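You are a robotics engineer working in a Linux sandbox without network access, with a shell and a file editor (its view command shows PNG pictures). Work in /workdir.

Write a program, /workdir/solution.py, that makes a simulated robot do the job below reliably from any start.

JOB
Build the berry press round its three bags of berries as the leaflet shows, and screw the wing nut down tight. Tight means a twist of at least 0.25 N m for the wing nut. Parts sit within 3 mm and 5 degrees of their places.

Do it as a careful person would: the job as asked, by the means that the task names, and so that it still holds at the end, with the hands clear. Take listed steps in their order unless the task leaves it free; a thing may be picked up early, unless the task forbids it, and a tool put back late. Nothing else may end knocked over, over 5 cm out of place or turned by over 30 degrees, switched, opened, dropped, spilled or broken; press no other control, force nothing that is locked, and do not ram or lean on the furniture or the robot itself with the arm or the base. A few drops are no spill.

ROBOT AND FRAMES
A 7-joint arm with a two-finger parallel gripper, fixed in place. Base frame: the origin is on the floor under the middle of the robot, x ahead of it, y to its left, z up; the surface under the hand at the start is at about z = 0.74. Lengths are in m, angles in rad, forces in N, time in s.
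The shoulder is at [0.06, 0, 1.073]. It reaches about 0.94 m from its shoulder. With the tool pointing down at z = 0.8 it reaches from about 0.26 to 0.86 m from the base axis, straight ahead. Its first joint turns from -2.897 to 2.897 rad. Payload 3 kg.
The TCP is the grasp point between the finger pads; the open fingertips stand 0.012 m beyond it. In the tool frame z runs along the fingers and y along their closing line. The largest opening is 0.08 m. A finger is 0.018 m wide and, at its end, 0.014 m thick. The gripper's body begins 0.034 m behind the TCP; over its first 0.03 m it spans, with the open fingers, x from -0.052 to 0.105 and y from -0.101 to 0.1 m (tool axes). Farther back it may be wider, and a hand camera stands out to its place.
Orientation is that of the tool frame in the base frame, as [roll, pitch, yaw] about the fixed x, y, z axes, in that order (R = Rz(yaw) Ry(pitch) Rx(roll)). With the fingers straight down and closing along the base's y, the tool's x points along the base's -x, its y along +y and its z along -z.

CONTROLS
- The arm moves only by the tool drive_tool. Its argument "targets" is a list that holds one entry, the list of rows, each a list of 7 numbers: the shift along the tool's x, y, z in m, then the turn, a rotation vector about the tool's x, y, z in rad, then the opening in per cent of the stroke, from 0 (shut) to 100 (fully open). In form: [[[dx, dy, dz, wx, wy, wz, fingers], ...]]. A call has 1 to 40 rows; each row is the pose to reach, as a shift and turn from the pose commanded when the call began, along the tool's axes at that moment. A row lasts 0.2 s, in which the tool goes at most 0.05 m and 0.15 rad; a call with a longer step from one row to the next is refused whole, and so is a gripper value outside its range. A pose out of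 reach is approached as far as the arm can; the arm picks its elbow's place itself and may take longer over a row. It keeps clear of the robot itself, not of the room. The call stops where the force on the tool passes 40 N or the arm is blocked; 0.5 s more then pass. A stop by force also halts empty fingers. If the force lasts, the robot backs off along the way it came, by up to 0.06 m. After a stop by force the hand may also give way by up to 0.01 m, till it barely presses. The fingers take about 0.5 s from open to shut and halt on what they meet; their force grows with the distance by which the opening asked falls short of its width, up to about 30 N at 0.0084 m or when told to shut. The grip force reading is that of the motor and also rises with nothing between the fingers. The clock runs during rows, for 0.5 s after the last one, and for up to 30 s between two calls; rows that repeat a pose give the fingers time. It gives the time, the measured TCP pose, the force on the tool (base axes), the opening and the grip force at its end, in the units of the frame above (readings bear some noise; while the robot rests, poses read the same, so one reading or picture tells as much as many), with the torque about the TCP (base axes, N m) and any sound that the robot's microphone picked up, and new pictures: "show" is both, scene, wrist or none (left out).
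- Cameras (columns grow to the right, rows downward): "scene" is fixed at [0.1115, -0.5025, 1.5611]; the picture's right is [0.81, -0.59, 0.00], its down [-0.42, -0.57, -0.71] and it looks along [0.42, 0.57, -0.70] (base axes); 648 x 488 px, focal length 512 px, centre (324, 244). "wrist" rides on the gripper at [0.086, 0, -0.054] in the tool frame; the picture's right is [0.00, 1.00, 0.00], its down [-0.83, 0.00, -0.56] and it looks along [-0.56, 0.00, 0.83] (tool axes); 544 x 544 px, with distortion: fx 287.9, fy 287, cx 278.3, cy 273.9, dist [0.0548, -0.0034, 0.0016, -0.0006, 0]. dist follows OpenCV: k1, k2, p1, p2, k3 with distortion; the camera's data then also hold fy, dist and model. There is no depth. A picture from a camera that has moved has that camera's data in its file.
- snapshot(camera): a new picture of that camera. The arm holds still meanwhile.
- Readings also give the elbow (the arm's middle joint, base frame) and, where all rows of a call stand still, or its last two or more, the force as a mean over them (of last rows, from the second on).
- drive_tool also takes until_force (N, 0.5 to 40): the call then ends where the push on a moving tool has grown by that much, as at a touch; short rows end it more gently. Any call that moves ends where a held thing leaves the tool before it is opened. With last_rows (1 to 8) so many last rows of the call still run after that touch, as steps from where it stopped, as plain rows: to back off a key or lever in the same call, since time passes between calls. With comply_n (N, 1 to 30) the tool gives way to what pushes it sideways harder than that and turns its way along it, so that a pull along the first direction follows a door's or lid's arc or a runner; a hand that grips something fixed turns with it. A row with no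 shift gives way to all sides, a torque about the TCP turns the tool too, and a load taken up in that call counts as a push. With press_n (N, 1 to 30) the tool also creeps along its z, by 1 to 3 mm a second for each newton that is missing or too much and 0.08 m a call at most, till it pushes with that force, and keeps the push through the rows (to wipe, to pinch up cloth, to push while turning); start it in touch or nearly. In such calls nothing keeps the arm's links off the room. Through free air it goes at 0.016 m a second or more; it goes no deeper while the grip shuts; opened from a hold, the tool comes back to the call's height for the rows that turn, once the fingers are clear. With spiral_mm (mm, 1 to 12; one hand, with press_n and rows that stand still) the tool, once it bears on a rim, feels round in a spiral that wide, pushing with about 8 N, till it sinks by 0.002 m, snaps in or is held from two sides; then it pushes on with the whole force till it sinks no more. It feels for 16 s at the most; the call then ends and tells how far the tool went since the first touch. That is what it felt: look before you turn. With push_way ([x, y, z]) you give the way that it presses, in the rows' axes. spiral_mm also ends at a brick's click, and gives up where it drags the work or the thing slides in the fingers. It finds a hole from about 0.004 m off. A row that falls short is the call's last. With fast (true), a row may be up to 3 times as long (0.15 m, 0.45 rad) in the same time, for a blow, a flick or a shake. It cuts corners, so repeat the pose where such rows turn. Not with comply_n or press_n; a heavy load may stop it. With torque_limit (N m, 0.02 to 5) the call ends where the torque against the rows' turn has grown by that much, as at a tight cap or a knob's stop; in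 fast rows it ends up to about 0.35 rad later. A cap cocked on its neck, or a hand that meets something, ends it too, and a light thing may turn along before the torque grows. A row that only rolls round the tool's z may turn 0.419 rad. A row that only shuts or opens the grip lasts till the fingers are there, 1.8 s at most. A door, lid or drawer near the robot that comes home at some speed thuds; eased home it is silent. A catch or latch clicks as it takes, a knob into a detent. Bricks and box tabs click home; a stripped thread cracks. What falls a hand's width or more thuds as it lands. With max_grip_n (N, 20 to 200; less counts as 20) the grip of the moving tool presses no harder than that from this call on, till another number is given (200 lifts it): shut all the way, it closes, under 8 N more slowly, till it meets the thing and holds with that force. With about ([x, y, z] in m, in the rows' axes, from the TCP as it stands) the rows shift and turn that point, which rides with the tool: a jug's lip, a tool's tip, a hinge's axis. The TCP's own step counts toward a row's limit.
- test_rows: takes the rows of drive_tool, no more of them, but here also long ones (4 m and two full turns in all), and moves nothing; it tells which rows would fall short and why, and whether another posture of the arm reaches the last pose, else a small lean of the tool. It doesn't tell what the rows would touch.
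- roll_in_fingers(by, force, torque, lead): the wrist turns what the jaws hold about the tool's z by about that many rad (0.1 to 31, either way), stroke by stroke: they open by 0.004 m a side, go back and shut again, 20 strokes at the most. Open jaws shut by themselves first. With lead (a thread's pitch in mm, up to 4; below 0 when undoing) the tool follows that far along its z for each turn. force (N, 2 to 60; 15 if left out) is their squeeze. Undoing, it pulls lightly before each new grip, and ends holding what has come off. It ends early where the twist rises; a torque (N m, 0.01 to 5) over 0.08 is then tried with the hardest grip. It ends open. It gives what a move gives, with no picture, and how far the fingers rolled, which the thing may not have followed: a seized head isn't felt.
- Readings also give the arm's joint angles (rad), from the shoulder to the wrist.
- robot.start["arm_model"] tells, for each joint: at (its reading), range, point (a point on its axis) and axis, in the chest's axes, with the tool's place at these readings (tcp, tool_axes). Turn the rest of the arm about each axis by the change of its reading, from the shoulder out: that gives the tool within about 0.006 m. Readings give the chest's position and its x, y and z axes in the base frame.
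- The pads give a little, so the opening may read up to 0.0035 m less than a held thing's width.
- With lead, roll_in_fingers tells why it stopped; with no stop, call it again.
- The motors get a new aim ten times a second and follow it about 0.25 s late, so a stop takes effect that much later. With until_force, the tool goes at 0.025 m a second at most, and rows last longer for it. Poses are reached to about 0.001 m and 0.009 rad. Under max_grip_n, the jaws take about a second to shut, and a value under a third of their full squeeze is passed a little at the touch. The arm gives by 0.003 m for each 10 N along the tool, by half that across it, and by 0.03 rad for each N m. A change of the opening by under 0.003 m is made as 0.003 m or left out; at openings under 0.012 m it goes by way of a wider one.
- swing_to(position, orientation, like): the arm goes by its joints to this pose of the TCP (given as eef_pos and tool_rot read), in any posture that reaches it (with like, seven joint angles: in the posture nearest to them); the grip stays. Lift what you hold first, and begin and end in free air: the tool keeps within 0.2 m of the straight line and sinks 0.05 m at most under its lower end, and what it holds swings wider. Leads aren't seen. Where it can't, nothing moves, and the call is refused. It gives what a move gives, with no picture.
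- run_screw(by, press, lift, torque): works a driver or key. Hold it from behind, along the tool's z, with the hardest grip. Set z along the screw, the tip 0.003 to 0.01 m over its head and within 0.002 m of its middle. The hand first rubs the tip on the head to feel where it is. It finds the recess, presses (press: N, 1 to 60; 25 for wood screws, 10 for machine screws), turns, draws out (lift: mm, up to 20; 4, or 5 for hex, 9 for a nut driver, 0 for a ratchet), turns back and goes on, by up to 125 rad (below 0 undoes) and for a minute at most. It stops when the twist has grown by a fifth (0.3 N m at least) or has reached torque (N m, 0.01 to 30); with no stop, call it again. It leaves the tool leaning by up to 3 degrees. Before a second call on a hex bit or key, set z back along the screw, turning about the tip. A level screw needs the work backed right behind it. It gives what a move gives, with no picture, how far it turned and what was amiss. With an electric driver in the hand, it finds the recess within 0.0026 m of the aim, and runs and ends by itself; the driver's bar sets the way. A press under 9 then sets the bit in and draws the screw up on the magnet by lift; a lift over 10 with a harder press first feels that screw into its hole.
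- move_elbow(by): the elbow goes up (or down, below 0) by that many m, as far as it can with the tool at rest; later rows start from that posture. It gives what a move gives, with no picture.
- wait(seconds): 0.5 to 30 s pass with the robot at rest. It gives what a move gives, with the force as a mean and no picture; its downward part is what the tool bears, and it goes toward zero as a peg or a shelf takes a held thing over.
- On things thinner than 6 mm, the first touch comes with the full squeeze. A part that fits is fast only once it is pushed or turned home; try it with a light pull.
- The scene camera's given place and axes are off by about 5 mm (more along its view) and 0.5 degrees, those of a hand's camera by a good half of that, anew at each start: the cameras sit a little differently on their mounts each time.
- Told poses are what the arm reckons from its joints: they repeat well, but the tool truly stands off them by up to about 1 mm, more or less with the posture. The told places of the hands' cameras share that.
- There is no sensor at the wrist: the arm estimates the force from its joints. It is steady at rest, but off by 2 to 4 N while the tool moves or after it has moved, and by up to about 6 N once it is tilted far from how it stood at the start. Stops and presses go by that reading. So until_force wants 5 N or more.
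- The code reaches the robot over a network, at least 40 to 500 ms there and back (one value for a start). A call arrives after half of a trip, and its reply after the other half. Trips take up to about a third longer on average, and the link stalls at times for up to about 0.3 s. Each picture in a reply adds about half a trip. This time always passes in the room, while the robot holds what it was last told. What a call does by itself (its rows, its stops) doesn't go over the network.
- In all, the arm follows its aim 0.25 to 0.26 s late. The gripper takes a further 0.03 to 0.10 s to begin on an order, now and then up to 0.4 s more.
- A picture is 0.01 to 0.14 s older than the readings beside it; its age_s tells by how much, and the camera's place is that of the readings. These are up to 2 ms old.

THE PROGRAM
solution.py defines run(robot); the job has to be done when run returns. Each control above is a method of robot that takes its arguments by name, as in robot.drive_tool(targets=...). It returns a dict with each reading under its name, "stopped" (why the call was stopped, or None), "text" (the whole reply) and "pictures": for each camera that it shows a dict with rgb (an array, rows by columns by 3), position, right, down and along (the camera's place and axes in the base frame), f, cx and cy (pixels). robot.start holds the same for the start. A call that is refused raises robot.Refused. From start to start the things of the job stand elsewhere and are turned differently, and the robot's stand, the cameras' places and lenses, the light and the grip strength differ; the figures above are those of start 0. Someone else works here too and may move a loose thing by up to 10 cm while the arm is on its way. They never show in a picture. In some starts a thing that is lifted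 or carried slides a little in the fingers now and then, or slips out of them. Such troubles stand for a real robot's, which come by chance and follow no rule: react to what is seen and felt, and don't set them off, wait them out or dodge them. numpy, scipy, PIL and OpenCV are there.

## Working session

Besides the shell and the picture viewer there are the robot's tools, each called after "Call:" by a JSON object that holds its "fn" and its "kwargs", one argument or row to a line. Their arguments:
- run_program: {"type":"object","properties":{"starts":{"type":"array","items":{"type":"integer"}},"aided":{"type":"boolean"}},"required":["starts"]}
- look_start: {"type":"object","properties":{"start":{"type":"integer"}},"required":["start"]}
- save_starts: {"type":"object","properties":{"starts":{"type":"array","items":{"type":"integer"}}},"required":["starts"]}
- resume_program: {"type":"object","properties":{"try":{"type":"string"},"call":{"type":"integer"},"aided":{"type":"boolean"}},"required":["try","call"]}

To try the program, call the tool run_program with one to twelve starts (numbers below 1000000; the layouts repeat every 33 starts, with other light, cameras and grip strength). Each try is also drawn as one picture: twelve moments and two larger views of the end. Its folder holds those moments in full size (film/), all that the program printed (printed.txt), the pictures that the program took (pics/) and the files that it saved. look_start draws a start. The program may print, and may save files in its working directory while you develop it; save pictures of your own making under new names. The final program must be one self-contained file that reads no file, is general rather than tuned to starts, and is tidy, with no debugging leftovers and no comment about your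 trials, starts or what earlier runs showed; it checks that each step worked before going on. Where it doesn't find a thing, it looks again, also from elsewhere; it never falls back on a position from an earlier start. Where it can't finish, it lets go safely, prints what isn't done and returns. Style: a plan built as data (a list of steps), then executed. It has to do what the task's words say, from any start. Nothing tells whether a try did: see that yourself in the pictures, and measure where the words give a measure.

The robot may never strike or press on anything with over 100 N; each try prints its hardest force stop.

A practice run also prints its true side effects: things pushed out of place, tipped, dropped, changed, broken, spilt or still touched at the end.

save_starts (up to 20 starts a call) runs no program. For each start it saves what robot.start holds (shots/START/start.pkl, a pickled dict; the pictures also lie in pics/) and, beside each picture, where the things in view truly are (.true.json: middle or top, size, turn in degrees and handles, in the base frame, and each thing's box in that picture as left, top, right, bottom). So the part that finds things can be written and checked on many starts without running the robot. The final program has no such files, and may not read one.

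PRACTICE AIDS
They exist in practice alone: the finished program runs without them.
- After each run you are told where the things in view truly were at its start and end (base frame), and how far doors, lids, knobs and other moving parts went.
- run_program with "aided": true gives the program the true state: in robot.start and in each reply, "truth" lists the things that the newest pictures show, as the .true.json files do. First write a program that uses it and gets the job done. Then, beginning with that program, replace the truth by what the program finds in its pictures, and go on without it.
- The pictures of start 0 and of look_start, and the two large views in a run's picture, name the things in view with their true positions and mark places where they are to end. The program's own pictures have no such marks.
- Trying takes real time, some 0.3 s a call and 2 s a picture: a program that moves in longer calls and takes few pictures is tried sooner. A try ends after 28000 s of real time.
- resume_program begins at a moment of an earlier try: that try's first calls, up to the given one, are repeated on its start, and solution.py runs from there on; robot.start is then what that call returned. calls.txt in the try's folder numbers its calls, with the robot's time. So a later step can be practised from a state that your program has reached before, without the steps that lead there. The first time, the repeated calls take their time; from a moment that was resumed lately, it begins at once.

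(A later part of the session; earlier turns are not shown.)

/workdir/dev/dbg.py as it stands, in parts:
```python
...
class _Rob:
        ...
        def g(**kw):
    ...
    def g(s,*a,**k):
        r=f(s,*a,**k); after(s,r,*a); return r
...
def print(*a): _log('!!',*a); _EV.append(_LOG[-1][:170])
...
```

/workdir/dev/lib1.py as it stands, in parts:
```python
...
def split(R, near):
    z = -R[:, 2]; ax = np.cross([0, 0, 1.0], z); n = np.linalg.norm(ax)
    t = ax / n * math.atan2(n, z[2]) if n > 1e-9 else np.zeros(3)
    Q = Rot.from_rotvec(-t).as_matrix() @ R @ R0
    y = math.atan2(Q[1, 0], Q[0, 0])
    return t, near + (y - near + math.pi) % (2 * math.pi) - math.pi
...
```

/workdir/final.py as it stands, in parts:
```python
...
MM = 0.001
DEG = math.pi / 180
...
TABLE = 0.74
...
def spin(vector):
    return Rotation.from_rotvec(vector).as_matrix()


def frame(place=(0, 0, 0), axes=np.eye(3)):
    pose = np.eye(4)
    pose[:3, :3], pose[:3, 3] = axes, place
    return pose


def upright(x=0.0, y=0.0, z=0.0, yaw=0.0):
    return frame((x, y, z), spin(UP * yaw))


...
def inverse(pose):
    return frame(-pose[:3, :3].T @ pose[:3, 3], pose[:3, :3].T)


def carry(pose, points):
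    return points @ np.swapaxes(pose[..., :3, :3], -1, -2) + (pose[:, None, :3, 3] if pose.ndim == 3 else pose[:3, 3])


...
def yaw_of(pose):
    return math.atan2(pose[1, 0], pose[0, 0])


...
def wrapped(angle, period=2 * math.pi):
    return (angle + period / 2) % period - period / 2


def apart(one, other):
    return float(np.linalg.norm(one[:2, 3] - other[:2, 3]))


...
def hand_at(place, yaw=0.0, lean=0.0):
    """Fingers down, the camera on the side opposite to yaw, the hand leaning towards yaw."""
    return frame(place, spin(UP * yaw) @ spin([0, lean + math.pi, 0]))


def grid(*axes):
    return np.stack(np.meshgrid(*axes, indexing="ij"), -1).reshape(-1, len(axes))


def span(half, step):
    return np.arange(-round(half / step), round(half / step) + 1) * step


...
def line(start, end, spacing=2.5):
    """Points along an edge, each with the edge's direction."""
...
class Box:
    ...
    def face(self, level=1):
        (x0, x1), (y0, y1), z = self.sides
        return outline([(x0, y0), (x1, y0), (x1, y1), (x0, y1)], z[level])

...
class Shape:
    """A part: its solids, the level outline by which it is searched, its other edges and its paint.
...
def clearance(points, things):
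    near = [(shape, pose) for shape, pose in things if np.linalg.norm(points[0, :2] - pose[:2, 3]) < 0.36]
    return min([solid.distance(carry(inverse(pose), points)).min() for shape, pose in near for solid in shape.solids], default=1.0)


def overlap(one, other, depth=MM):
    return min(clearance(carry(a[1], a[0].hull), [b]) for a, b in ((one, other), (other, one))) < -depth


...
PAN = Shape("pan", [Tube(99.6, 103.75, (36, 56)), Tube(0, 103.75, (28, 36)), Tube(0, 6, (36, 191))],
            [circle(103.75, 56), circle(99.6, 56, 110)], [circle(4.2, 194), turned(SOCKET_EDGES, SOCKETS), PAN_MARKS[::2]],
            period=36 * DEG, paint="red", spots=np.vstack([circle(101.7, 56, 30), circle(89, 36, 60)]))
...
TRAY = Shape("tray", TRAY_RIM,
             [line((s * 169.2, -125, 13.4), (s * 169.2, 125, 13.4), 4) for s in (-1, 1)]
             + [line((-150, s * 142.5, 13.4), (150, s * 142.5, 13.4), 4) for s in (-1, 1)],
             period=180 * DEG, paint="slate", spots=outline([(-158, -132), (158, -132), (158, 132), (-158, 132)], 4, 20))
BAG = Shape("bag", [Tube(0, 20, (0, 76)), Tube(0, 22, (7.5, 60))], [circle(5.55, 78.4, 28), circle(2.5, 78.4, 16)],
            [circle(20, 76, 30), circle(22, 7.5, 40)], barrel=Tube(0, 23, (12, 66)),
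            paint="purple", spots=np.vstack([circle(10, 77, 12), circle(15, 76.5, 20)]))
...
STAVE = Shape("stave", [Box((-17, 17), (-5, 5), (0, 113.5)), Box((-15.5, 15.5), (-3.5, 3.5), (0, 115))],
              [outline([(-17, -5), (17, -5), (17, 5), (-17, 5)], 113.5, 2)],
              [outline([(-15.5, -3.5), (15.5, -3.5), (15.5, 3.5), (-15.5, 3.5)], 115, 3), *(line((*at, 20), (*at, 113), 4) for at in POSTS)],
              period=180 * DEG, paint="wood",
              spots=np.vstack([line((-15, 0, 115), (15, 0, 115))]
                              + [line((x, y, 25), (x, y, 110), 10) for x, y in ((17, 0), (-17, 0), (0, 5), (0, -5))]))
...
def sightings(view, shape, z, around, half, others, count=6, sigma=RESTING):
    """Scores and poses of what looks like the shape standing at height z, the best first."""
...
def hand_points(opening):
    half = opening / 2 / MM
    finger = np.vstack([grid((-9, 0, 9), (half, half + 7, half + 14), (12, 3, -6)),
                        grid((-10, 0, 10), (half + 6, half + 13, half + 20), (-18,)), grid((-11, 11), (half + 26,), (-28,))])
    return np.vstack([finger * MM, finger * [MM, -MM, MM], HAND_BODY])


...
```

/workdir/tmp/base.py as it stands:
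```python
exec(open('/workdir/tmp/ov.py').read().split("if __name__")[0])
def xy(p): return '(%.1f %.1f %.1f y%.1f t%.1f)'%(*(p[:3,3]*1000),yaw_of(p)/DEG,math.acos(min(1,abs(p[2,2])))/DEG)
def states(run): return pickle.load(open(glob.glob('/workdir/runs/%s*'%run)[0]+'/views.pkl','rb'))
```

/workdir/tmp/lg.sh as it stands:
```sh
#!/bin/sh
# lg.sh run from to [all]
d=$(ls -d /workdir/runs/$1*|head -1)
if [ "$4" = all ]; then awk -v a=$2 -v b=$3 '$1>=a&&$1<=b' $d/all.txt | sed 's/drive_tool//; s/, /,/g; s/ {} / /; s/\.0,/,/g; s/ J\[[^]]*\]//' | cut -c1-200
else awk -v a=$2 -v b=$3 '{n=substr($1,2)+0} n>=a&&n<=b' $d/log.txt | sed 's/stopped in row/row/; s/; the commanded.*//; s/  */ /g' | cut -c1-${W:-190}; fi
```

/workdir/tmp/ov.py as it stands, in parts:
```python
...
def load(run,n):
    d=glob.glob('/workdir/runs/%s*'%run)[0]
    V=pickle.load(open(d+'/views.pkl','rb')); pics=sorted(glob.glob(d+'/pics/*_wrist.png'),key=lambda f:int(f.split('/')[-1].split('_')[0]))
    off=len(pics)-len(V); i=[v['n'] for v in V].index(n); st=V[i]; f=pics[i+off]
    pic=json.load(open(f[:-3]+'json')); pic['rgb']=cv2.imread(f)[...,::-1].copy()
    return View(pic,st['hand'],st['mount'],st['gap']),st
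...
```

```bash
cd /workdir && python tmp/ov.py 032_start107 tmp/o.png 2r 18r 20r 34r 36r 42r; ls runs/032_start107/film | head -20; grep -n "^1[6-9] \|^2[0-9] \|^3[0-6] " runs/032_start107/all.txt | cut -c1-260; cat runs/032_start107/printed.txt | head -30 | cut -c1-400
```

```text
00_0s.png
01_40s.png
02_73s.png
03_107s.png
04_154s.png
05_223s.png
06_295s.png
07_443s.png
08_572s.png
09_773s.png
10_982s.png
11_1216s.png
9:17 67.0 drive_tool n38 last[361.9, 113.5, 76.9, -14.6, 6.9, 128.5, 85.6] {} -> [655.3, 452.0, 912.8] rpy[-0.0, -12.8, 150.0] F[-0.3, 0.1, 0.1] T[0.01, -0.04, 0.14] gap 0.0681 J[0.52, 0.77, 0.23, 1.38, -0.45, 0.98, -1.69] 
10:19 70.1 drive_tool n7 last[-6.6, -45.0, 29.2, 0.0, 0.1, -0.0, 85.6] {} -> [677.7, 491.1, 883.4] rpy[-0.0, -12.8, 150.0] F[-0.8, -1.3, 1.5] T[0.14, 0.11, 0.02] gap 0.0681 J[0.58, 0.98, 0.22, 1.07, -0.45, 1.06, -1.7] 
11:21 73.5 drive_tool n6 last[-10.1, 1.7, 42.2, 0.0, 0.1, -0.0, 85.6] {} -> [677.0, 489.4, 839.5] rpy[-0.0, -12.8, 150.0] F[1.2, -2.6, 0.7] T[0.21, 0.18, -0.12] gap 0.0681 J[0.58, 1.04, 0.21, 1.08, -0.47, 1.0, -1.69] 
12:22 76.7 drive_tool n11 last[-6.0, 0.0, 25.8, -0.0, -0.0, 0.0, 85.6] {'until_force': 10} -> [677.0, 489.4, 812.9] rpy[-0.0, -12.8, 150.0] F[0.4, -0.6, -0.5] T[0.02, 0.05, 0.0] gap 0.0681 J[0.59, 1.09, 0.2, 1.06, -0.47, 0.97, -1.68] 
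13:23 78.4 drive_tool n2 last[0.0, 0.0, 0.0, 0.0, 0.0, 0.0, 0.0] {} -> [676.9, 489.3, 813.2] rpy[-0.1, -12.8, 150.0] F[0.9, 0.1, -0.6] T[-0.03, 0.09, -0.06] gap 0.0451 J[0.59, 1.09, 0.2, 1.06, -0.47, 0.97, -1.68] 
14:24 80.0 drive_tool n3 last[5.6, -0.0, -24.4, 0.0, -0.0, -0.0, 0.0] {} -> [676.4, 489.8, 838.0] rpy[-0.0, -12.8, 150.0] F[-0.3, -0.7, -2.1] T[0.12, -0.03, 0.03] gap 0.0451 J[0.58, 1.04, 0.21, 1.07, -0.47, 1.0, -1.69] 
15:25 89.2 drive_tool n40 last[174.8, 420.4, -149.5, 29.5, -0.0, -127.8, 0.0] {} -> [585.5, 56.7, 1023.1] rpy[-0.1, -12.8, -78.5] F[-0.2, -3.0, -0.2] T[0.4, 0.19, 0.1] gap 0.0451 J[0.27, 0.02, -0.23, 2.18, 0.27, 1.0, 1.26] 
16:27 92.9 drive_tool n9 last[-35.5, -0.0, 151.8, -0.3, 0.0, 0.1, 0.0] {} -> [585.2, 56.5, 867.7] rpy[-0.4, -12.9, -78.7] F[1.2, -0.4, -0.1] T[0.1, 0.19, -0.01] gap 0.0451 J[0.3, 0.3, -0.23, 2.26, 0.48, 0.66, 1.06] 
17:29 97.5 drive_tool n11 last[-5.9, -0.1, 25.8, 0.0, -0.0, 0.0, 0.0] {'until_force': 9.0} -> [585.3, 57.0, 845.3] rpy[-0.4, -12.8, -78.8] F[0.0, -2.2, 1.9] T[0.13, 0.19, -0.05] gap 0.0451 J[0.29, 0.35, -0.21, 2.26, 0.52, 0.62, 1.03] stopped in row 11: the for
18:30 99.0 drive_tool n2 last[0.0, 0.0, 0.0, 0.0, 0.0, 0.0, 73.1] {} -> [585.3, 57.0, 845.3] rpy[-0.4, -12.8, -78.7] F[0.4, -2.0, 1.3] T[0.17, 0.18, -0.03] gap 0.0581 J[0.29, 0.35, -0.21, 2.26, 0.52, 0.62, 1.03] 
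19:31 101.6 drive_tool n8 last[19.0, 0.4, -82.8, 0.0, 0.0, 0.0, 73.1] {} -> [584.9, 56.5, 929.8] rpy[-0.4, -12.8, -78.7] F[-0.6, -1.3, 0.1] T[0.15, 0.0, -0.07] gap 0.0581 J[0.32, 0.16, -0.26, 2.26, 0.38, 0.78, 1.16] 
20:33 107.1 drive_tool n15 last[279.8, 125.3, 82.6, 9.0, 0.1, -37.9, 85.6] {} -> [652.1, 366.5, 912.4] rpy[-0.2, -13.0, -40.0] F[1.1, -0.7, 0.5] T[0.05, 0.06, 0.03] gap 0.0681 J[0.51, 0.67, -0.0, 1.5, 0.25, 1.07, 1.08] 
21:35 110.4 drive_tool n7 last[-6.8, 45.0, 29.1, 0.0, -0.0, 0.0, 85.6] {} -> [681.6, 400.7, 882.9] rpy[-0.2, -13.0, -40.0] F[-1.5, -1.3, 2.7] T[0.27, -0.13, -0.14] gap 0.0681 J[0.52, 0.86, 0.0, 1.24, 0.24, 1.13, 1.11] 
[211 800s] !! stand bag 3 between the ribs: no bag is to be seen
[233 897s] !! stand bag 3 between the ribs: no bag is to be seen
[255 990s] !! stand bag 3 between the ribs: no bag is to be seen
[277 1084s] !! stand bag 3 between the ribs: no bag is to be seen
[301 1184s] !! stand bag 3 between the ribs: no bag is to be seen
[302 1216s] !! Not done: stand bag 3 between the ribs; stand stave 1 in its socket; stand stave 2 in its socket; stand stave 3 in its socket; stand stave 4 in its socket;
cpu 762
```

View /workdir/tmp/o.png

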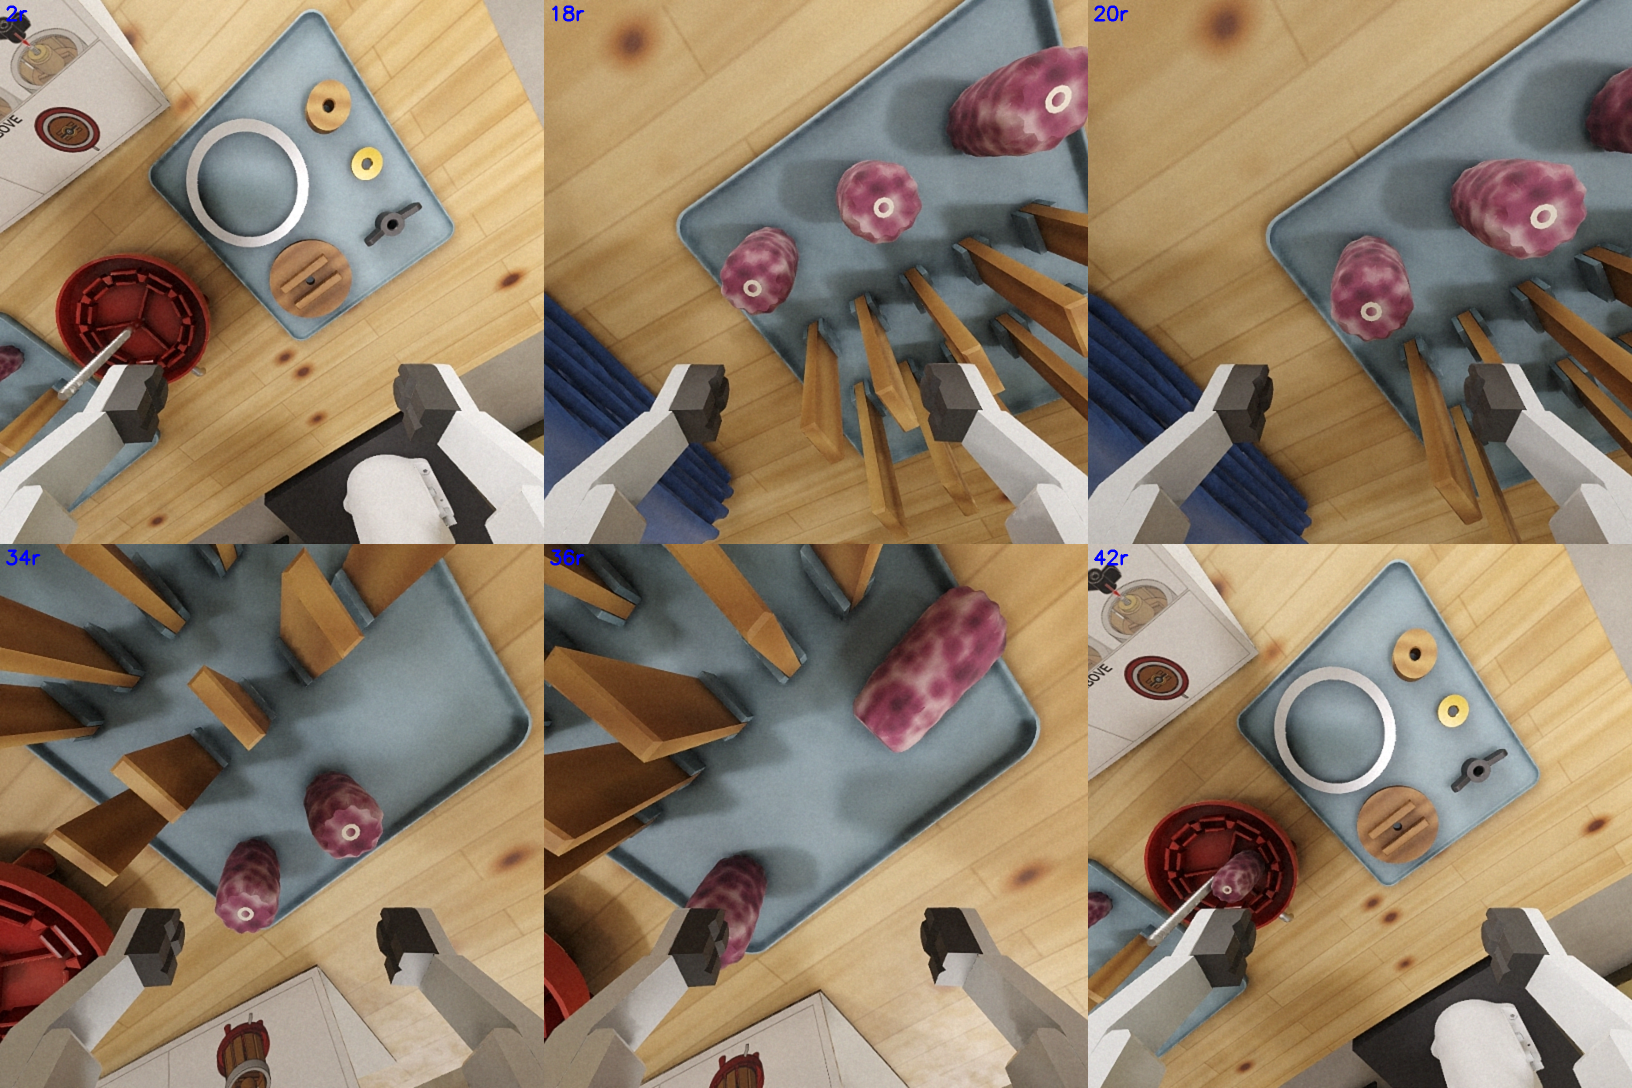

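```bash
cd /workdir && cat tmp/ov.py | head -60; for s in 102 105 108 110; do echo == $s; grep -E "stock|!!|slide|tray " runs/032_start$s/log.txt | cut -c1-520; done
```

```text
# ov.py run out n1 n2 ... : overlays of the job's belief on pictures
import sys,glob,pickle,json
sys.path.insert(0,'/workdir')
exec(open('/workdir/final.py').read())
SH={p.shape.name:p.shape for p in PARTS}; SH.update({'fallen stave0':FLAT_STAVE,'fallen stave1':EDGE_STAVE})
def load(run,n):
    d=glob.glob('/workdir/runs/%s*'%run)[0]
    V=pickle.load(open(d+'/views.pkl','rb')); pics=sorted(glob.glob(d+'/pics/*_wrist.png'),key=lambda f:int(f.split('/')[-1].split('_')[0]))
    off=len(pics)-len(V); i=[v['n'] for v in V].index(n); st=V[i]; f=pics[i+off]
    pic=json.load(open(f[:-3]+'json')); pic['rgb']=cv2.imread(f)[...,::-1].copy()
    return View(pic,st['hand'],st['mount'],st['gap']),st
def things(st):
    T=[]
    if st['pan'] is not None: T=[(PAN,st['pan'])]+[(SH[n],st['pan']@p) for n,p in st['built']]
    return T+[(TRAY,t) for t in st['trays']]+[(SH[n],p) for n,p in st['loose']]+[(SH[n],st['hand']@p) for n,p in st['held']]
def draw(v,T,k=2,col=(0,255,0),im=None,others=None):
    if im is None: im=cv2.resize(v.rgb[...,::-1],None,fx=k,fy=k,interpolation=cv2.INTER_CUBIC)
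    for i,(s,p) in enumerate(T):
        e=v.edges(s,p,T[:i]+T[i+1:] if others is None else others)
        for u in v.project(carry(p,e[:,:3])): cv2.circle(im,tuple(np.round((u+.5)*k-.5).astype(int)),1,col,-1)
    return im
def sheet(ims,out,cols=2,scale=1.0):
    while len(ims)%cols: ims.append(ims[0]*0)
    im=np.vstack([np.hstack(ims[i:i+cols]) for i in range(0,len(ims),cols)])
    cv2.imwrite(out,cv2.resize(im,None,fx=scale,fy=scale,interpolation=cv2.INTER_AREA))
if __name__=='__main__':
    ims=[]
    for n in sys.argv[3:]:
        raw=n.endswith('r'); v,st=load(sys.argv[1],int(n.rstrip('r'))); im=draw(v,[] if raw else things(st)); cv2.putText(im,n,(10,40),0,1.3,(255,0,0),3); ims.append(im)
    sheet(ims,sys.argv[2],2 if len(ims)<5 else 3,0.7 if len(ims)<5 else 0.5)
== 102
[6 15s] stock True pan (589.4 252.8 740.0 y-19.8 t0.4) trays ['(564.3 -66.9 740.0 y-2.8 t0.0)', '(576.2 566.2 740.0 y5.2 t0.0)'] ['stave(583 615 744)', 'stave(507 507 744)', 'stave(502 557 744)', 'washer(547 -166 744)', 'stave(511 457 744)', 'stave(587 565 744)', 'hoop(635 -28 744)', 'board(476 -4 744)', 'block(634 -168 744)', 'stave(597 465 744)', 'stave(498 607 744)', 'stave(591 515 744)', 'stave(578 665 744)', 'bag(682 573 744)', 'nut(465 -142 744)', 'bag(674 663 744)', 'stave(478 628 744)', 'bag(690 483 744)']
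[18 60s] tray (571.6 566.1 740.0 y5.4 t0.0)
[25 84s] tray (494.4 554.7 740.0 y5.5 t0.0)
[25 84s] slide (571.6 566.1 740.0 y5.4 t0.0) -0.08499999999999999
[31 99s] stock True pan (483.0 254.8 740.0 y-16.9 t0.0) trays ['(557.6 -68.3 740.0 y-2.6 t0.0)', '(493.5 554.0 740.0 y5.5 t0.0)'] ['stave(430 447 744)', 'stave(517 456 744)', 'stave(511 505 744)', 'washer(543 -163 744)', 'stave(426 497 744)', 'stave(416 597 744)', 'stave(413 647 744)', 'hoop(629 -26 744)', 'stave(505 555 744)', 'block(630 -164 744)', 'board(471 -3 744)', 'stave(501 605 744)', 'stave(492 614 744)', 'bag(601 564 744)', 'nut(461 -139 744)', 'bag(594 653 744)', 'bag(611 476 744)', 'stave(655 620 744)']
[218 456s] !! stand stave 8 in its socket: the hand cannot get at the stave
[231 522s] stock False pan (483.0 255.2 740.0 y-16.8 t0.0) trays ['(557.7 -69.0 740.0 y-2.5 t0.0)', '(493.7 554.1 740.0 y5.5 t0.0)'] ['washer(543 -163 744)', 'hoop(630 -27 744)', 'block(630 -164 744)', 'board(471 -3 744)', 'stave(498 655 744)', 'nut(461 -140 744)', 'stave(662 548 744)']
[247 567s] stock True pan (483.0 255.2 740.0 y-16.8 t0.0) trays ['(557.9 -70.2 740.0 y-2.5 t0.0)', '(494.4 554.8 740.0 y5.5 t0.0)', '(883.9 -64.2 740.0 y7.2 t0.0)'] ['stave(421 548 744)', 'hoop(630 -27 744)', 'board(470 -2 744)', 'washer(546 -161 744)', 'block(630 -164 744)', 'stave(498 655 744)', 'nut(461 -139 744)', 'stave(662 548 744)']
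[281 668s] tray (495.3 554.8 740.0 y5.5 t0.0)
[288 688s] tray (456.1 551.6 740.0 y5.3 t0.0)
[288 688s] slide (495.3 554.8 740.0 y5.5 t0.0) -0.045
[300 749s] stock False pan (482.7 255.1 740.0 y-16.6 t0.0) trays ['(557.8 -67.4 740.0 y-2.2 t0.0)', '(454.9 551.2 740.0 y5.4 t0.0)'] ['washer(543 -163 744)', 'hoop(629 -26 744)', 'block(629 -164 744)', 'board(470 -3 744)', 'nut(461 -139 744)']
[316 794s] stock True pan (482.7 255.1 740.0 y-16.6 t0.0) trays ['(455.3 551.8 740.0 y5.5 t0.0)', '(557.7 -65.7 740.0 y-2.5 t0.0)', '(883.5 -63.9 740.0 y7.2 t0.0)'] ['stave(463 603 744)', 'hoop(629 -26 744)', 'washer(543 -163 744)', 'board(470 -2 744)', 'block(629 -164 744)', 'nut(461 -139 744)']
[338 868s] STEP push the tray back
[340 871s] tray (456.0 551.4 740.0 y5.4 t0.0)
[348 898s] tray (564.2 562.7 740.0 y5.5 t0.0)
[348 898s] slide (456.0 551.4 740.0 y5.4 t0.0) 0.10844546666909882
[539 1268s] !! The press is built and the wing nut is tight.
== 105
[6 15s] stock True pan (558.3 262.5 740.0 y-174.3 t0.3) trays ['(602.9 -53.8 740.0 y-1.5 t0.0)', '(602.1 544.3 740.0 y1.3 t0.0)'] ['stave(613 589 744)', 'stave(530 439 744)', 'stave(614 539 744)', 'hoop(674 -9 744)', 'block(677 -146 744)', 'stave(529 538 744)', 'washer(592 -146 744)', 'stave(528 588 744)', 'stave(614 440 744)', 'board(516 11 744)', 'stave(611 639 744)', 'stave(530 489 744)', 'stave(614 489 744)', 'stave(528 638 744)', 'bag(709 452 744)', 'bag(707 541 744)', 'bag(707 630 744)', 'nut(508 -120 744)']
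[18 60s] tray (600.9 535.6 740.0 y0.7 t0.0)
[25 83s] tray (524.7 535.3 740.0 y0.6 t0.0)
[25 83s] slide (600.9 535.6 740.0 y0.7 t0.0) -0.08499999999999999
[31 98s] stock True pan (555.4 259.5 740.0 y-174.2 t0.0) trays ['(599.0 -52.8 740.0 y-1.4 t0.0)', '(524.2 539.2 740.0 y0.6 t0.0)'] ['stave(539 436 744)', 'stave(453 434 744)', 'stave(452 484 744)', 'stave(451 535 744)', 'stave(537 485 744)', 'stave(536 586 744)', 'hoop(669 -10 744)', 'stave(451 585 744)', 'block(673 -147 744)', 'washer(587 -147 744)', 'board(511 11 744)', 'stave(537 636 744)', 'stave(536 536 744)', 'nut(504 -125 744)', 'bag(632 537 744)', 'bag(633 626 744)', 'bag(634 447 744)', 'stave(556 414 744)'
[144 315s] !! stand stave 4 in its socket: the stave is not where it was seen
[156 372s] stock True pan (555.3 259.7 740.0 y-174.3 t0.0) trays ['(599.4 -52.7 740.0 y-1.4 t0.0)', '(523.8 537.7 740.0 y0.4 t0.0)'] ['stave(536 585 744)', 'hoop(670 -10 744)', 'stave(450 584 744)', 'block(673 -146 744)', 'washer(588 -147 744)', 'stave(535 535 744)', 'board(511 11 744)', 'stave(537 485 744)', 'stave(536 635 744)', 'stave(451 534 744)', 'nut(504 -125 744)', 'stave(456 618 744)']
[195 454s] !! stand stave 6 in its socket: the hand cannot get at the stave
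[207 515s] stock False pan (555.4 259.6 740.0 y-174.3 t0.0) trays ['(598.9 -52.6 740.0 y-1.5 t0.0)', '(523.6 537.7 740.0 y0.2 t0.0)'] ['hoop(669 -10 744)', 'stave(536 585 744)', 'washer(587 -147 744)', 'block(673 -146 744)', 'board(511 12 744)', 'stave(536 535 744)', 'nut(504 -124 744)', 'stave(685 597 744)']
[223 560s] stock True pan (555.4 259.6 740.0 y-174.3 t0.0) trays ['(598.7 -54.9 740.0 y-1.5 t0.0)', '(523.6 537.7 740.0 y0.2 t0.0)'] ['stave(536 586 744)', 'hoop(670 -10 744)', 'stave(536 536 744)', 'washer(590 -145 744)', 'block(673 -146 744)', 'stave(536 636 744)', 'board(510 11 744)', 'stave(451 636 744)', 'nut(503 -126 744)', 'stave(468 614 744)']
[232 608s] !! stand stave 6 in its socket: the stave slipped out of the fingers
[273 679s] !! stand stave 8 in its socket: the stave is not where it was seen
[285 736s] stock False pan (555.5 258.7 740.0 y-174.4 t0.0) trays ['(599.3 -52.6 740.0 y-1.4 t0.0)', '(524.2 538.8 740.0 y0.5 t0.0)'] ['hoop(670 -10 744)', 'washer(588 -147 744)', 'block(673 -146 744)', 'board(511 12 744)', 'stave(537 636 744)', 'nut(504 -126 744)']
[301 781s] stock True pan (555.5 258.7 740.0 y-174.4 t0.0) trays ['(598.7 -54.6 740.0 y-1.5 t0.0)', '(524.2 538.8 740.0 y0.5 t0.0)'] ['stave(536 586 744)', 'hoop(670 -10 744)', 'washer(590 -145 744)', 'block(673 -146 744)', 'stave(536 636 744)', 'board(510 11 744)', 'stave(451 585 744)', 'nut(504 -125 744)']
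[356 911s] STEP push the tray back
[358 914s] tray (524.0 535.3 740.0 y0.6 t0.0)
[365 936s] tray (593.7 536.3 740.0 y0.6 t0.0)
[365 936s] slide (524.0 535.3 740.0 y0.6 t0.0) 0.06889490142879318
[545 1285s] !! The press is built and the wing nut is tight.
== 108
[8 21s] stock True pan (657.7 62.9 740.0 y172.9 t0.2) trays ['(612.9 -243.6 740.0 y0.2 t0.0)', '(645.2 353.7 740.0 y-0.8 t0.0)'] ['stave(575 357 744)', 'stave(659 306 744)', 'stave(660 356 744)', 'stave(574 307 744)', 'stave(575 407 744)', 'stave(661 406 744)', 'stave(576 458 744)', 'stave(655 257 744)', 'stave(571 258 744)', 'hoop(682 -198 744)', 'washer(605 -341 744)', 'stave(661 416 744)', 'block(690 -335 744)', 'board(523 -182 744)', 'bag(752 355 744)', 'bag(756 445 744)', 'bag(754 265 744)', 'nut(520 -319 744)
[234 432s] !! stand stave 9 in its socket: the hand cannot get at the stave
[246 492s] stock True pan (658.6 65.6 740.0 y173.0 t0.0) trays ['(615.0 -242.2 740.0 y0.0 t0.0)', '(646.9 360.4 740.0 y-0.9 t0.0)'] ['stave(661 460 744)', 'hoop(684 -197 744)', 'washer(606 -340 744)', 'block(691 -334 744)', 'board(525 -180 744)', 'nut(521 -317 744)', 'stave(660 419 744)']
[283 569s] STEP push the tray back
[467 895s] !! The press is built and the wing nut is tight.
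== 110
[6 15s] stock True pan (555.1 159.3 740.0 y-158.8 t0.2) trays ['(568.7 476.2 740.0 y3.1 t0.0)', '(562.2 -171.0 740.0 y1.9 t0.0)'] ['stave(582 426 744)', 'stave(499 421 744)', 'stave(502 372 744)', 'stave(585 376 744)', 'stave(496 470 744)', 'washer(557 -268 744)', 'hoop(631 -125 744)', 'stave(580 475 744)', 'block(643 -261 744)', 'board(471 -112 744)', 'stave(577 524 744)', 'stave(493 520 744)', 'stave(491 569 744)', 'bag(668 569 744)', 'bag(678 392 744)', 'bag(673 480 744)', 'nut(474 -250 744)', 'stave(527 411 744
[113 255s] !! stand stave 3 in its socket: the stave is not where it was seen
[125 315s] stock True pan (558.4 155.1 740.0 y-159.1 t0.0) trays ['(561.9 -178.1 740.0 y1.9 t0.0)', '(571.4 474.1 740.0 y3.2 t0.0)'] ['stave(589 371 744)', 'stave(586 421 744)', 'stave(498 467 744)', 'hoop(630 -131 744)', 'stave(583 471 744)', 'washer(555 -275 744)', 'block(641 -267 744)', 'board(470 -120 744)', 'stave(493 566 744)', 'stave(495 516 744)', 'stave(580 521 744)', 'nut(471 -256 744)', 'stave(598 393 744)']
[141 358s] !! stand stave 4 in its socket: the hand cannot get at the stave
[153 418s] stock True pan (558.2 155.2 740.0 y-159.1 t0.0) trays ['(562.0 -178.4 740.0 y1.9 t0.0)', '(571.3 474.3 740.0 y3.3 t0.0)'] ['stave(586 421 744)', 'stave(580 521 744)', 'hoop(630 -131 744)', 'stave(583 471 744)', 'washer(555 -275 744)', 'stave(493 566 744)', 'block(641 -268 744)', 'board(470 -121 744)', 'stave(496 516 744)', 'stave(577 571 744)', 'nut(471 -256 744)', 'stave(598 399 744)']
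[179 484s] !! stand stave 5 in its socket: the stave is not where it was seen
[193 552s] stock True pan (558.3 155.1 740.0 y-158.8 t0.0) trays ['(562.1 -178.5 740.0 y1.9 t0.0)', '(571.0 474.1 740.0 y3.2 t0.0)'] ['stave(588 371 744)', 'stave(580 521 744)', 'hoop(630 -131 744)', 'washer(555 -275 744)', 'stave(583 471 744)', 'stave(492 566 744)', 'block(641 -268 744)', 'board(470 -120 744)', 'stave(577 571 744)', 'stave(495 516 744)', 'nut(471 -256 744)']
[301 766s] STEP push the tray back
[489 1143s] !! The press is built and the wing nut is tight.
```

```bash
cd /workdir && ls shots | tr '\n' ' '; ls shots/0 shots/0/pics; python - <<'E'
import json
t=json.load(open('shots/0/pics/000_scene.true.json'))
print(json.dumps(t)[:1500])
E
```

```text
0 1 10 11 12 13 14 15 16 17 18 19 2 20 21 22 23 24 25 26 27 28 29 3 30 31 32 4 5 6 7 8 9 shots/0:
pics
start.pkl

shots/0/pics:
000_scene.json
000_scene.png
000_scene.true.json
000_wrist.json
000_wrist.png
000_wrist.true.json
{"time_s": 0.0, "things": [{"name": "berry press pan", "centre": [0.601, 0.091, 0.837], "size": [0.208, 0.235, 0.194], "yaw": -85.0, "tilt": 0, "foot_top_z": [0.74, 0.934], "box": [302, 185, 399, 287]}, {"name": "muslin berry bag", "centre": [0.737, 0.487, 0.783], "size": [0.048, 0.047, 0.078], "yaw": -95.0, "tilt": 0, "foot_top_z": [0.744, 0.822], "box": [285, 123, 303, 155]}, {"name": "muslin berry bag", "centre": [0.729, 0.397, 0.783], "size": [0.048, 0.047, 0.078], "yaw": -95.0, "tilt": 0, "foot_top_z": [0.744, 0.822], "box": [302, 140, 321, 172]}, {"name": "muslin berry bag", "centre": [0.722, 0.307, 0.783], "size": [0.048, 0.047, 0.078], "yaw": -95.0, "tilt": 0, "foot_top_z": [0.744, 0.822], "box": [320, 157, 340, 191]}, {"name": "press stave", "centre": [0.558, 0.511, 0.801], "size": [0.01, 0.034, 0.115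], "yaw": -95.0, "tilt": 0, "foot_top_z": [0.744, 0.859], "box": [221, 131, 236, 173]}, {"name": "press stave", "centre": [0.554, 0.461, 0.801], "size": [0.01, 0.034, 0.115], "yaw": -95.0, "tilt": 0, "foot_top_z": [0.744, 0.859], "box": [229, 140, 245, 183]}, {"name": "press stave", "centre": [0.55, 0.411, 0.801], "size": [0.01, 0.034, 0.115], "yaw": -95.0, "tilt": 0, "foot_top_z": [0.744, 0.859], "box": [238, 150, 254, 193]}, {"name": "press stave", "centre": [0.546, 0.361, 0.801], "size": [0.01, 0.034, 0.115], "yaw": -95.0, "tilt": 0, "foot_top_z": [0.744, 0.859], "box": [247, 161, 263, 205]}, {"name": "press stave", "centre": [0.542, 0.312, 0.801], "size": [0.01, 0.03
```

```bash
cd /workdir && cat > tmp/pat.py <<'E'
exec(open('/workdir/tmp/base.py').read())
for d in sorted(glob.glob('runs/027_*')+glob.glob('runs/032_*')):
    V=pickle.load(open(d+'/views.pkl','rb'))
    st=V[-1]
    sl=st.get('more',{}).get('slots')
    if not sl: continue
    tr=min(st['trays'],key=lambda t:apart(t,sl[0]))
    P=np.array([(inverse(tr)@s)[:2,3]*1000 for s in sl])
    P=P[np.lexsort((P[:,1],np.round(P[:,0]/40)))]
    print(d[5:],' '.join('%.0f,%.0f'%tuple(p) for p in P))
E
python tmp/pat.py; for r in "105 136 145" "110 104 113" "110 172 180" "105 266 274"; do set -- $r; echo == $r; W=200 tmp/lg.sh 032_start$1 $2 $3 | grep -E "tri|close"; done
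```

```text
032_start101 -74,-104 -74,-54 -75,-4 -74,46 -73,96 11,-104 10,-54 10,-4 11,46 12,96
032_start102 -74,-100 -75,-50 -75,0 -74,51 -73,101 11,-100 10,-50 10,0 11,50 13,100
032_start103 -75,-104 -74,-54 -74,-4 -75,46 -75,96 10,-104 10,-54 10,-4 10,46 10,96
032_start104 -73,-100 -74,-50 -74,0 -74,51 -72,101 13,-100 11,-50 11,0 12,50 13,100
032_start105 -72,-100 -73,-50 -73,0 -73,51 -72,100 13,-100 12,-50 12,0 12,50 14,100
032_start106 -72,-106 -73,-56 -73,-6 -74,44 -74,94 12,-106 12,-56 11,-6 11,44 11,94
032_start108 -73,-101 -74,-50 -73,-0 -74,50 -73,99 11,-101 11,-51 11,-1 12,49 12,99
032_start109 -73,-100 -74,-50 -74,0 -74,50 -73,100 12,-100 11,-50 10,0 11,50 12,100
032_start110 -73,-103 -73,-53 -73,-3 -73,47 -73,97 11,-103 12,-53 12,-3 12,47 13,97
032_start111 -72,-103 -73,-53 -73,-3 -73,47 -74,97 13,-103 12,-53 12,-3 12,47 11,97
032_start112 -73,-100 -72,-50 -72,-0 -73,50 -73,100 12,-100 12,-50 12,-0 12,50 13,100
== 105 136 145
[144 315s] close False stave (538.6 435.6 744.0 y2.1 t0.0) hand (538.8 435.6 930.9 y2.1 t0.2)
== 110 104 113
[113 255s] tri stave 0.08 (511.9 409.4 757.1 y115.5 t1.0)
[113 255s] tri stave 0.18 (524.2 414.6 759.8 y104.7 t2.1)
[113 255s] close False stave (526.9 410.8 744.0 y109.6 t0.0) hand (526.4 410.3 930.9 y-70.3 t0.1)
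== 110 172 180
[179 484s] close False stave (585.7 421.2 744.0 y3.1 t0.0) hand (586.5 421.5 931.4 y-177.1 t0.1)
== 105 266 274
[273 679s] tri stave 0.24 (448.1 643.3 750.7 y88.1 t6.1)
[273 679s] tri stave 0.27 (445.6 611.5 743.6 y90.9 t7.9)
[273 679s] close False stave (451.4 635.6 744.0 y-0.5 t0.0) hand (451.9 635.6 930.8 y-0.6 t0.1)
```

```bash
cd /workdir && cat > tmp/s1.py <<'E'
exec(open('/workdir/tmp/base.py').read())
import multiprocessing as mp,re
HOLD=grid((-73.5,11.5),span(100,50),[4])*MM
def one(d):
    run=d[5:]; V=states(run); out=[]
    L=[l for l in open(d+'/log.txt') if '] stock' in l]
    for l in L[:2]:
        n=int(l[1:].split()[0]); i=[v['n'] for v in V].index(n)
        if V[i]['built']: continue
        if i+1>=len(V): continue
        views=[load(run,V[k]['n'])[0] for k in range(i-2,i+1)]
        st=V[i+1]; press=[(PAN,st['pan'])]
        sts=[p for nm,p in st['loose'] if nm=='stave']
        if not sts: continue
        tr=min(st['trays'],key=lambda t:apart(t,sts[0]))
        H=carry(tr,HOLD); best=np.zeros(10); g=np.zeros(10); false=[]; dev=[]
        for v in views:
            for s,p in sightings(v,STAVE,TABLE+4*MM,v.eye,0.3,press,33):
                dd=np.linalg.norm(H[:,:2]-p[:2,3],axis=1); k=dd.argmin()
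                if dd[k]<0.012 and abs(wrapped(yaw_of(p)-yaw_of(tr),math.pi))<6*DEG: best[k]=max(best[k],s); dev.append(dd[k]*(s>.48))
                elif s>0.48: false.append(s)
            for k,h in enumerate(H):
                for s,p in sightings(v,STAVE,TABLE+4*MM,h,0.014,press,2):
                    if abs(wrapped(yaw_of(p)-yaw_of(tr),math.pi))<6*DEG: g[k]=max(g[k],s)
        out.append('%s %d best %s | guess %s false %s dev %.0f'%(run,n,np.round(np.sort(best)[:3],2),np.round(np.sort(g)[:3],2),np.round(sorted(false)[::-1][:3],2),max(dev)*1000))
    return out
with mp.Pool(8) as P:
    for o in P.imap(one,sorted(glob.glob('runs/027_*')+glob.glob('runs/032_*'))): print('\n'.join(o),flush=True)
E
nproc; OMP_NUM_THREADS=1 timeout 560 python tmp/s1.py
```

```text
2
027_start21 6 best [0.71 0.73 0.74] | guess [0.71 0.72 0.74] false [0.63 0.63 0.63] dev 9
027_start22 6 best [0.79 0.8  0.84] | guess [0.79 0.84 0.85] false [0.62 0.61 0.6 ] dev 11
027_start23 6 best [0.72 0.74 0.75] | guess [0.72 0.74 0.75] false [0.62 0.61 0.6 ] dev 6
027_start24 6 best [0.61 0.63 0.66] | guess [0.61 0.63 0.66] false [0.64 0.62 0.6 ] dev 4
027_start24 31 best [0.69 0.7  0.72] | guess [0.69 0.7  0.72] false [0.73 0.7  0.66] dev 12
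027_start25 6 best [0.57 0.6  0.63] | guess [0.57 0.6  0.63] false [0.69 0.67 0.63] dev 5
027_start25 29 best [0.   0.61 0.64] | guess [0.6  0.61 0.64] false [0.63 0.63 0.58] dev 11
027_start26 6 best [0.65 0.72 0.75] | guess [0.65 0.72 0.75] false [0.62 0.61 0.61] dev 6
027_start27 6 best [0.7  0.78 0.78] | guess [0.7  0.78 0.78] false [0.63 0.61 0.59] dev 10
027_start28 6 best [0.65 0.67 0.74] | guess [0.65 0.67 0.74] false [0.58 0.56 0.55] dev 12
027_start28 29 best [0.68 0.69 0.72] | guess [0.68 0.69 0.72] false [0.62 0.57 0.55] dev 5
027_start29 6 best [0.59 0.68 0.69] | guess [0.6  0.68 0.69] false [0.62 0.61 0.6 ] dev 9
027_start30 6 best [0.67 0.72 0.76] | guess [0.67 0.72 0.76] false [0.64 0.61 0.6 ] dev 7
027_start31 6 best [0.75 0.75 0.78] | guess [0.75 0.75 0.78] false [0.63 0.59 0.58] dev 5
027_start32 6 best [0.68 0.69 0.7 ] | guess [0.68 0.69 0.7 ] false [0.63 0.62 0.61] dev 6
032_start101 6 best [0.48 0.58 0.59] | guess [0.48 0.58 0.59] false [0.59 0.57 0.56] dev 6
032_start101 33 best [0.59 0.65 0.72] | guess [0.6  0.65 0.72] false [0.68 0.67 0.63] dev 9
032_start102 6 best [0.   0.6  0.65] | guess [0.53 0.6  0.65] false [0.68 0.67 0.6 ] dev 3
032_start102 31 best [0.   0.   0.67] | guess [0.47 0.59 0.67] false [0.64 0.62 0.6 ] dev 12
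032_start103 6 best [0.6  0.63 0.65] | guess [0.6  0.63 0.65] false [0.7  0.68 0.59] dev 3
032_start104 6 best [0.66 0.68 0.71] | guess [0.66 0.68 0.71] false [0.61 0.58 0.56] dev 9
032_start104 33 best [0.65 0.66 0.73] | guess [0.65 0.66 0.73] false [0.67 0.64 0.6 ] dev 3
032_start105 6 best [0.6  0.64 0.65] | guess [0.6  0.64 0.65] false [0.71 0.68 0.61] dev 8
032_start105 31 best [0.   0.61 0.61] | guess [0.52 0.61 0.61] false [0.71 0.64 0.63] dev 11
032_start106 6 best [0.71 0.73 0.73] | guess [0.71 0.73 0.73] false [0.59 0.52 0.52] dev 10
032_start107 6 best [0.6  0.64 0.72] | guess [0.6  0.64 0.72] false [0.66 0.64 0.62] dev 9
032_start108 8 best [0.62 0.77 0.82] | guess [0.64 0.77 0.82] false [0.7  0.66 0.62] dev 8
032_start109 6 best [0.7  0.72 0.74] | guess [0.7  0.72 0.74] false [0.59 0.58 0.58] dev 7
032_start110 6 best [0.   0.62 0.63] | guess [0.57 0.62 0.63] false [0.66 0.64 0.63] dev 4
032_start111 6 best [0.7  0.71 0.74] | guess [0.7  0.74 0.75] false [0.74 0.69 0.63] dev 11
032_start112 6 best [0.71 0.73 0.73] | guess [0.71 0.73 0.73] false [0.62 0.61 0.6 ] dev 2
```

```bash
cd /workdir && cat > tmp/mc.py <<'E'
exec(open('/workdir/tmp/base.py').read())
rng=np.random.default_rng(1)
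HOLD=grid((-73.5,11.5),span(100,50),[4])*MM
tray=upright(0.5,0.35,TABLE)
base=[(TRAY,tray)]+[(STAVE,tray@upright(*h)) for h in HOLD]
LB=Shape("lb",[Box((-39,39),(-21,21),(0,44))],[Box((-39,39),(-21,21),(0,23)).face()])
def grips(ends,alongs,leans,rolls,skews):
    return [upright(yaw=end) @ frame((along * MM, 0, 23 * MM), spin([roll * DEG, 0, 0])) @ hand_at(np.zeros(3), math.pi+skew*DEG, -lean * DEG) @ frame((0,0,-4*MM))
            for end, along, lean, roll, skew in grid(ends, alongs, leans, rolls, skews)]
sets={'head':grips([0],(28,18,8),(25,12,0),(0,-15,15),[0]),
 'head+skew':grips([0],(24,12,0),(25,12,0),(0,-15,15),[0,-30,30]),
 'both':grips([0,math.pi],(28,14,0),(25,12,0,-15,-30),(0,-15,15),[0]),
 'both+skew':grips([0,math.pi],(24,12,0),(25,12,0,-15,-30),(0,-15,15),[0,-30,30])}
pts=hand_points(0.072)
res={k:[] for k in sets}; info=[]
while len(info)<60:
    k=rng.integers(3); others=[(BAG,tray@upright(0.108,y,4*MM)) for j,y in enumerate((-0.09,0,0.09)) if j<k]
    a=rng.uniform(0,2*math.pi); d=rng.uniform(0.05,0.11)
    p=tray@upright(0.108+d*math.cos(a),(-0.09,0,0.09)[k]+d*math.sin(a),4*MM,a+rng.normal()*0.3)
    loc=inverse(tray)@p
    h=carry(loc,LB.hull)
    if np.abs(h[:,0]).max()>0.166 or np.abs(h[:,1]).max()>0.14 or any(overlap((LB,p),o) for o in base[1:]+others): continue
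    info.append((loc[0,3]*1000,loc[1,3]*1000,yaw_of(loc)/DEG))
    for n,G in sets.items():
        ok=False
        for g in G:
            P=carry(p@g,pts)
            if P[:,2].min()>TABLE+5*MM and clearance(P,base+others)>1.5*MM: ok=True;break
        res[n].append(ok)
for n in res: print(n,np.mean(res[n]))
for i,x in enumerate(info[:40]): print(np.round(x),[int(res[n][i]) for n in res])
E
timeout 550 python tmp/mc.py
```

```text
head 0.35
head+skew 0.6666666666666666
both 0.48333333333333334
both+skew 0.85
[ 79.  70. 103.] [0, 0, 0, 0]
[127. -27.  73.] [1, 1, 1, 1]
[102.  10.  92.] [0, 1, 0, 1]
[111.  65.  76.] [1, 1, 1, 1]
[ 54. -37. 144.] [0, 0, 1, 1]
[127. -26.  59.] [1, 1, 1, 1]
[ 75. -12. 122.] [0, 0, 0, 1]
[119.  10.  86.] [0, 1, 0, 1]
[ 87.  93. 114.] [0, 1, 0, 1]
[ 85.  94. 103.] [0, 1, 0, 1]
[ 95.  54. 135.] [0, 1, 1, 1]
[  64.  -80. -111.] [0, 0, 0, 0]
[  61.   45. -131.] [0, 0, 1, 0]
[  74.   49. -145.] [0, 1, 0, 1]
[96. -6. 82.] [0, 1, 0, 1]
[101. -23. 112.] [0, 1, 1, 1]
[128.  68.  81.] [1, 1, 1, 1]
[ 91.   1. 113.] [0, 0, 0, 1]
[119.  59.  86.] [0, 1, 0, 1]
[ 85.   4. 100.] [0, 0, 0, 1]
[ 69.  -7. 125.] [0, 0, 0, 1]
[ 67.  76. 105.] [0, 0, 0, 0]
[59.  5. 83.] [0, 0, 0, 0]
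[116. -35.  94.] [1, 1, 1, 1]
[129.  73.  65.] [1, 1, 1, 1]
[112. -38.  79.] [1, 1, 1, 1]
[ 62.  21. 132.] [0, 0, 0, 1]
[118.  11.  75.] [1, 1, 1, 1]
[ 85.  90. 107.] [0, 1, 0, 1]
[ 73. -30. 111.] [0, 0, 0, 1]
[ 62. -51. 124.] [0, 0, 1, 1]
[116.  98.  88.] [1, 1, 1, 1]
[80. 51. 81.] [0, 1, 0, 1]
[  66.   74. -176.] [1, 1, 1, 1]
[ 64.  -3. 102.] [0, 0, 0, 0]
[  74.   31. -120.] [0, 0, 0, 0]
[123.  18.  88.] [0, 1, 0, 1]
[85. 66. 89.] [0, 1, 0, 1]
[115.   2.  62.] [1, 1, 1, 1]
[128. -27.  73.] [1, 1, 1, 1]
```

```bash
cd /workdir && cat > tmp/top.py <<'E'
import json,cv2,numpy as np,sys
ims=[]
for s in [0,3,5,8,11,14,17,20,23,26,29,32]:
    j=json.load(open(f'shots/{s}/pics/000_scene.json')); im=cv2.imread(f'shots/{s}/pics/000_scene.png')
    X,Y=np.meshgrid(np.linspace(1.0,0.1,300),np.linspace(0.8,-0.5,433),indexing='ij')
    P=np.dstack([X,Y,0*X+0.74])-np.array(j['position'])
    d=P@np.array(j['along']); u=P@np.array(j['right'])/d*j['f']+j['cx']; v=P@np.array(j['down'])/d*j['f']+j['cy']
    o=cv2.remap(im,u.astype('f'),v.astype('f'),cv2.INTER_LINEAR)
    for x in (0.2,0.3,0.4): r=int((1-x)/0.003); cv2.line(o,(0,r),(433,r),(0,255,0),1)
    cv2.putText(o,str(s),(5,20),0,0.7,(255,0,0),2); ims.append(o)
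cv2.imwrite('tmp/o.png',np.vstack([np.hstack(ims[i:i+3]) for i in range(0,12,3)]))
E
python tmp/top.py
```

```text
(no output)
```

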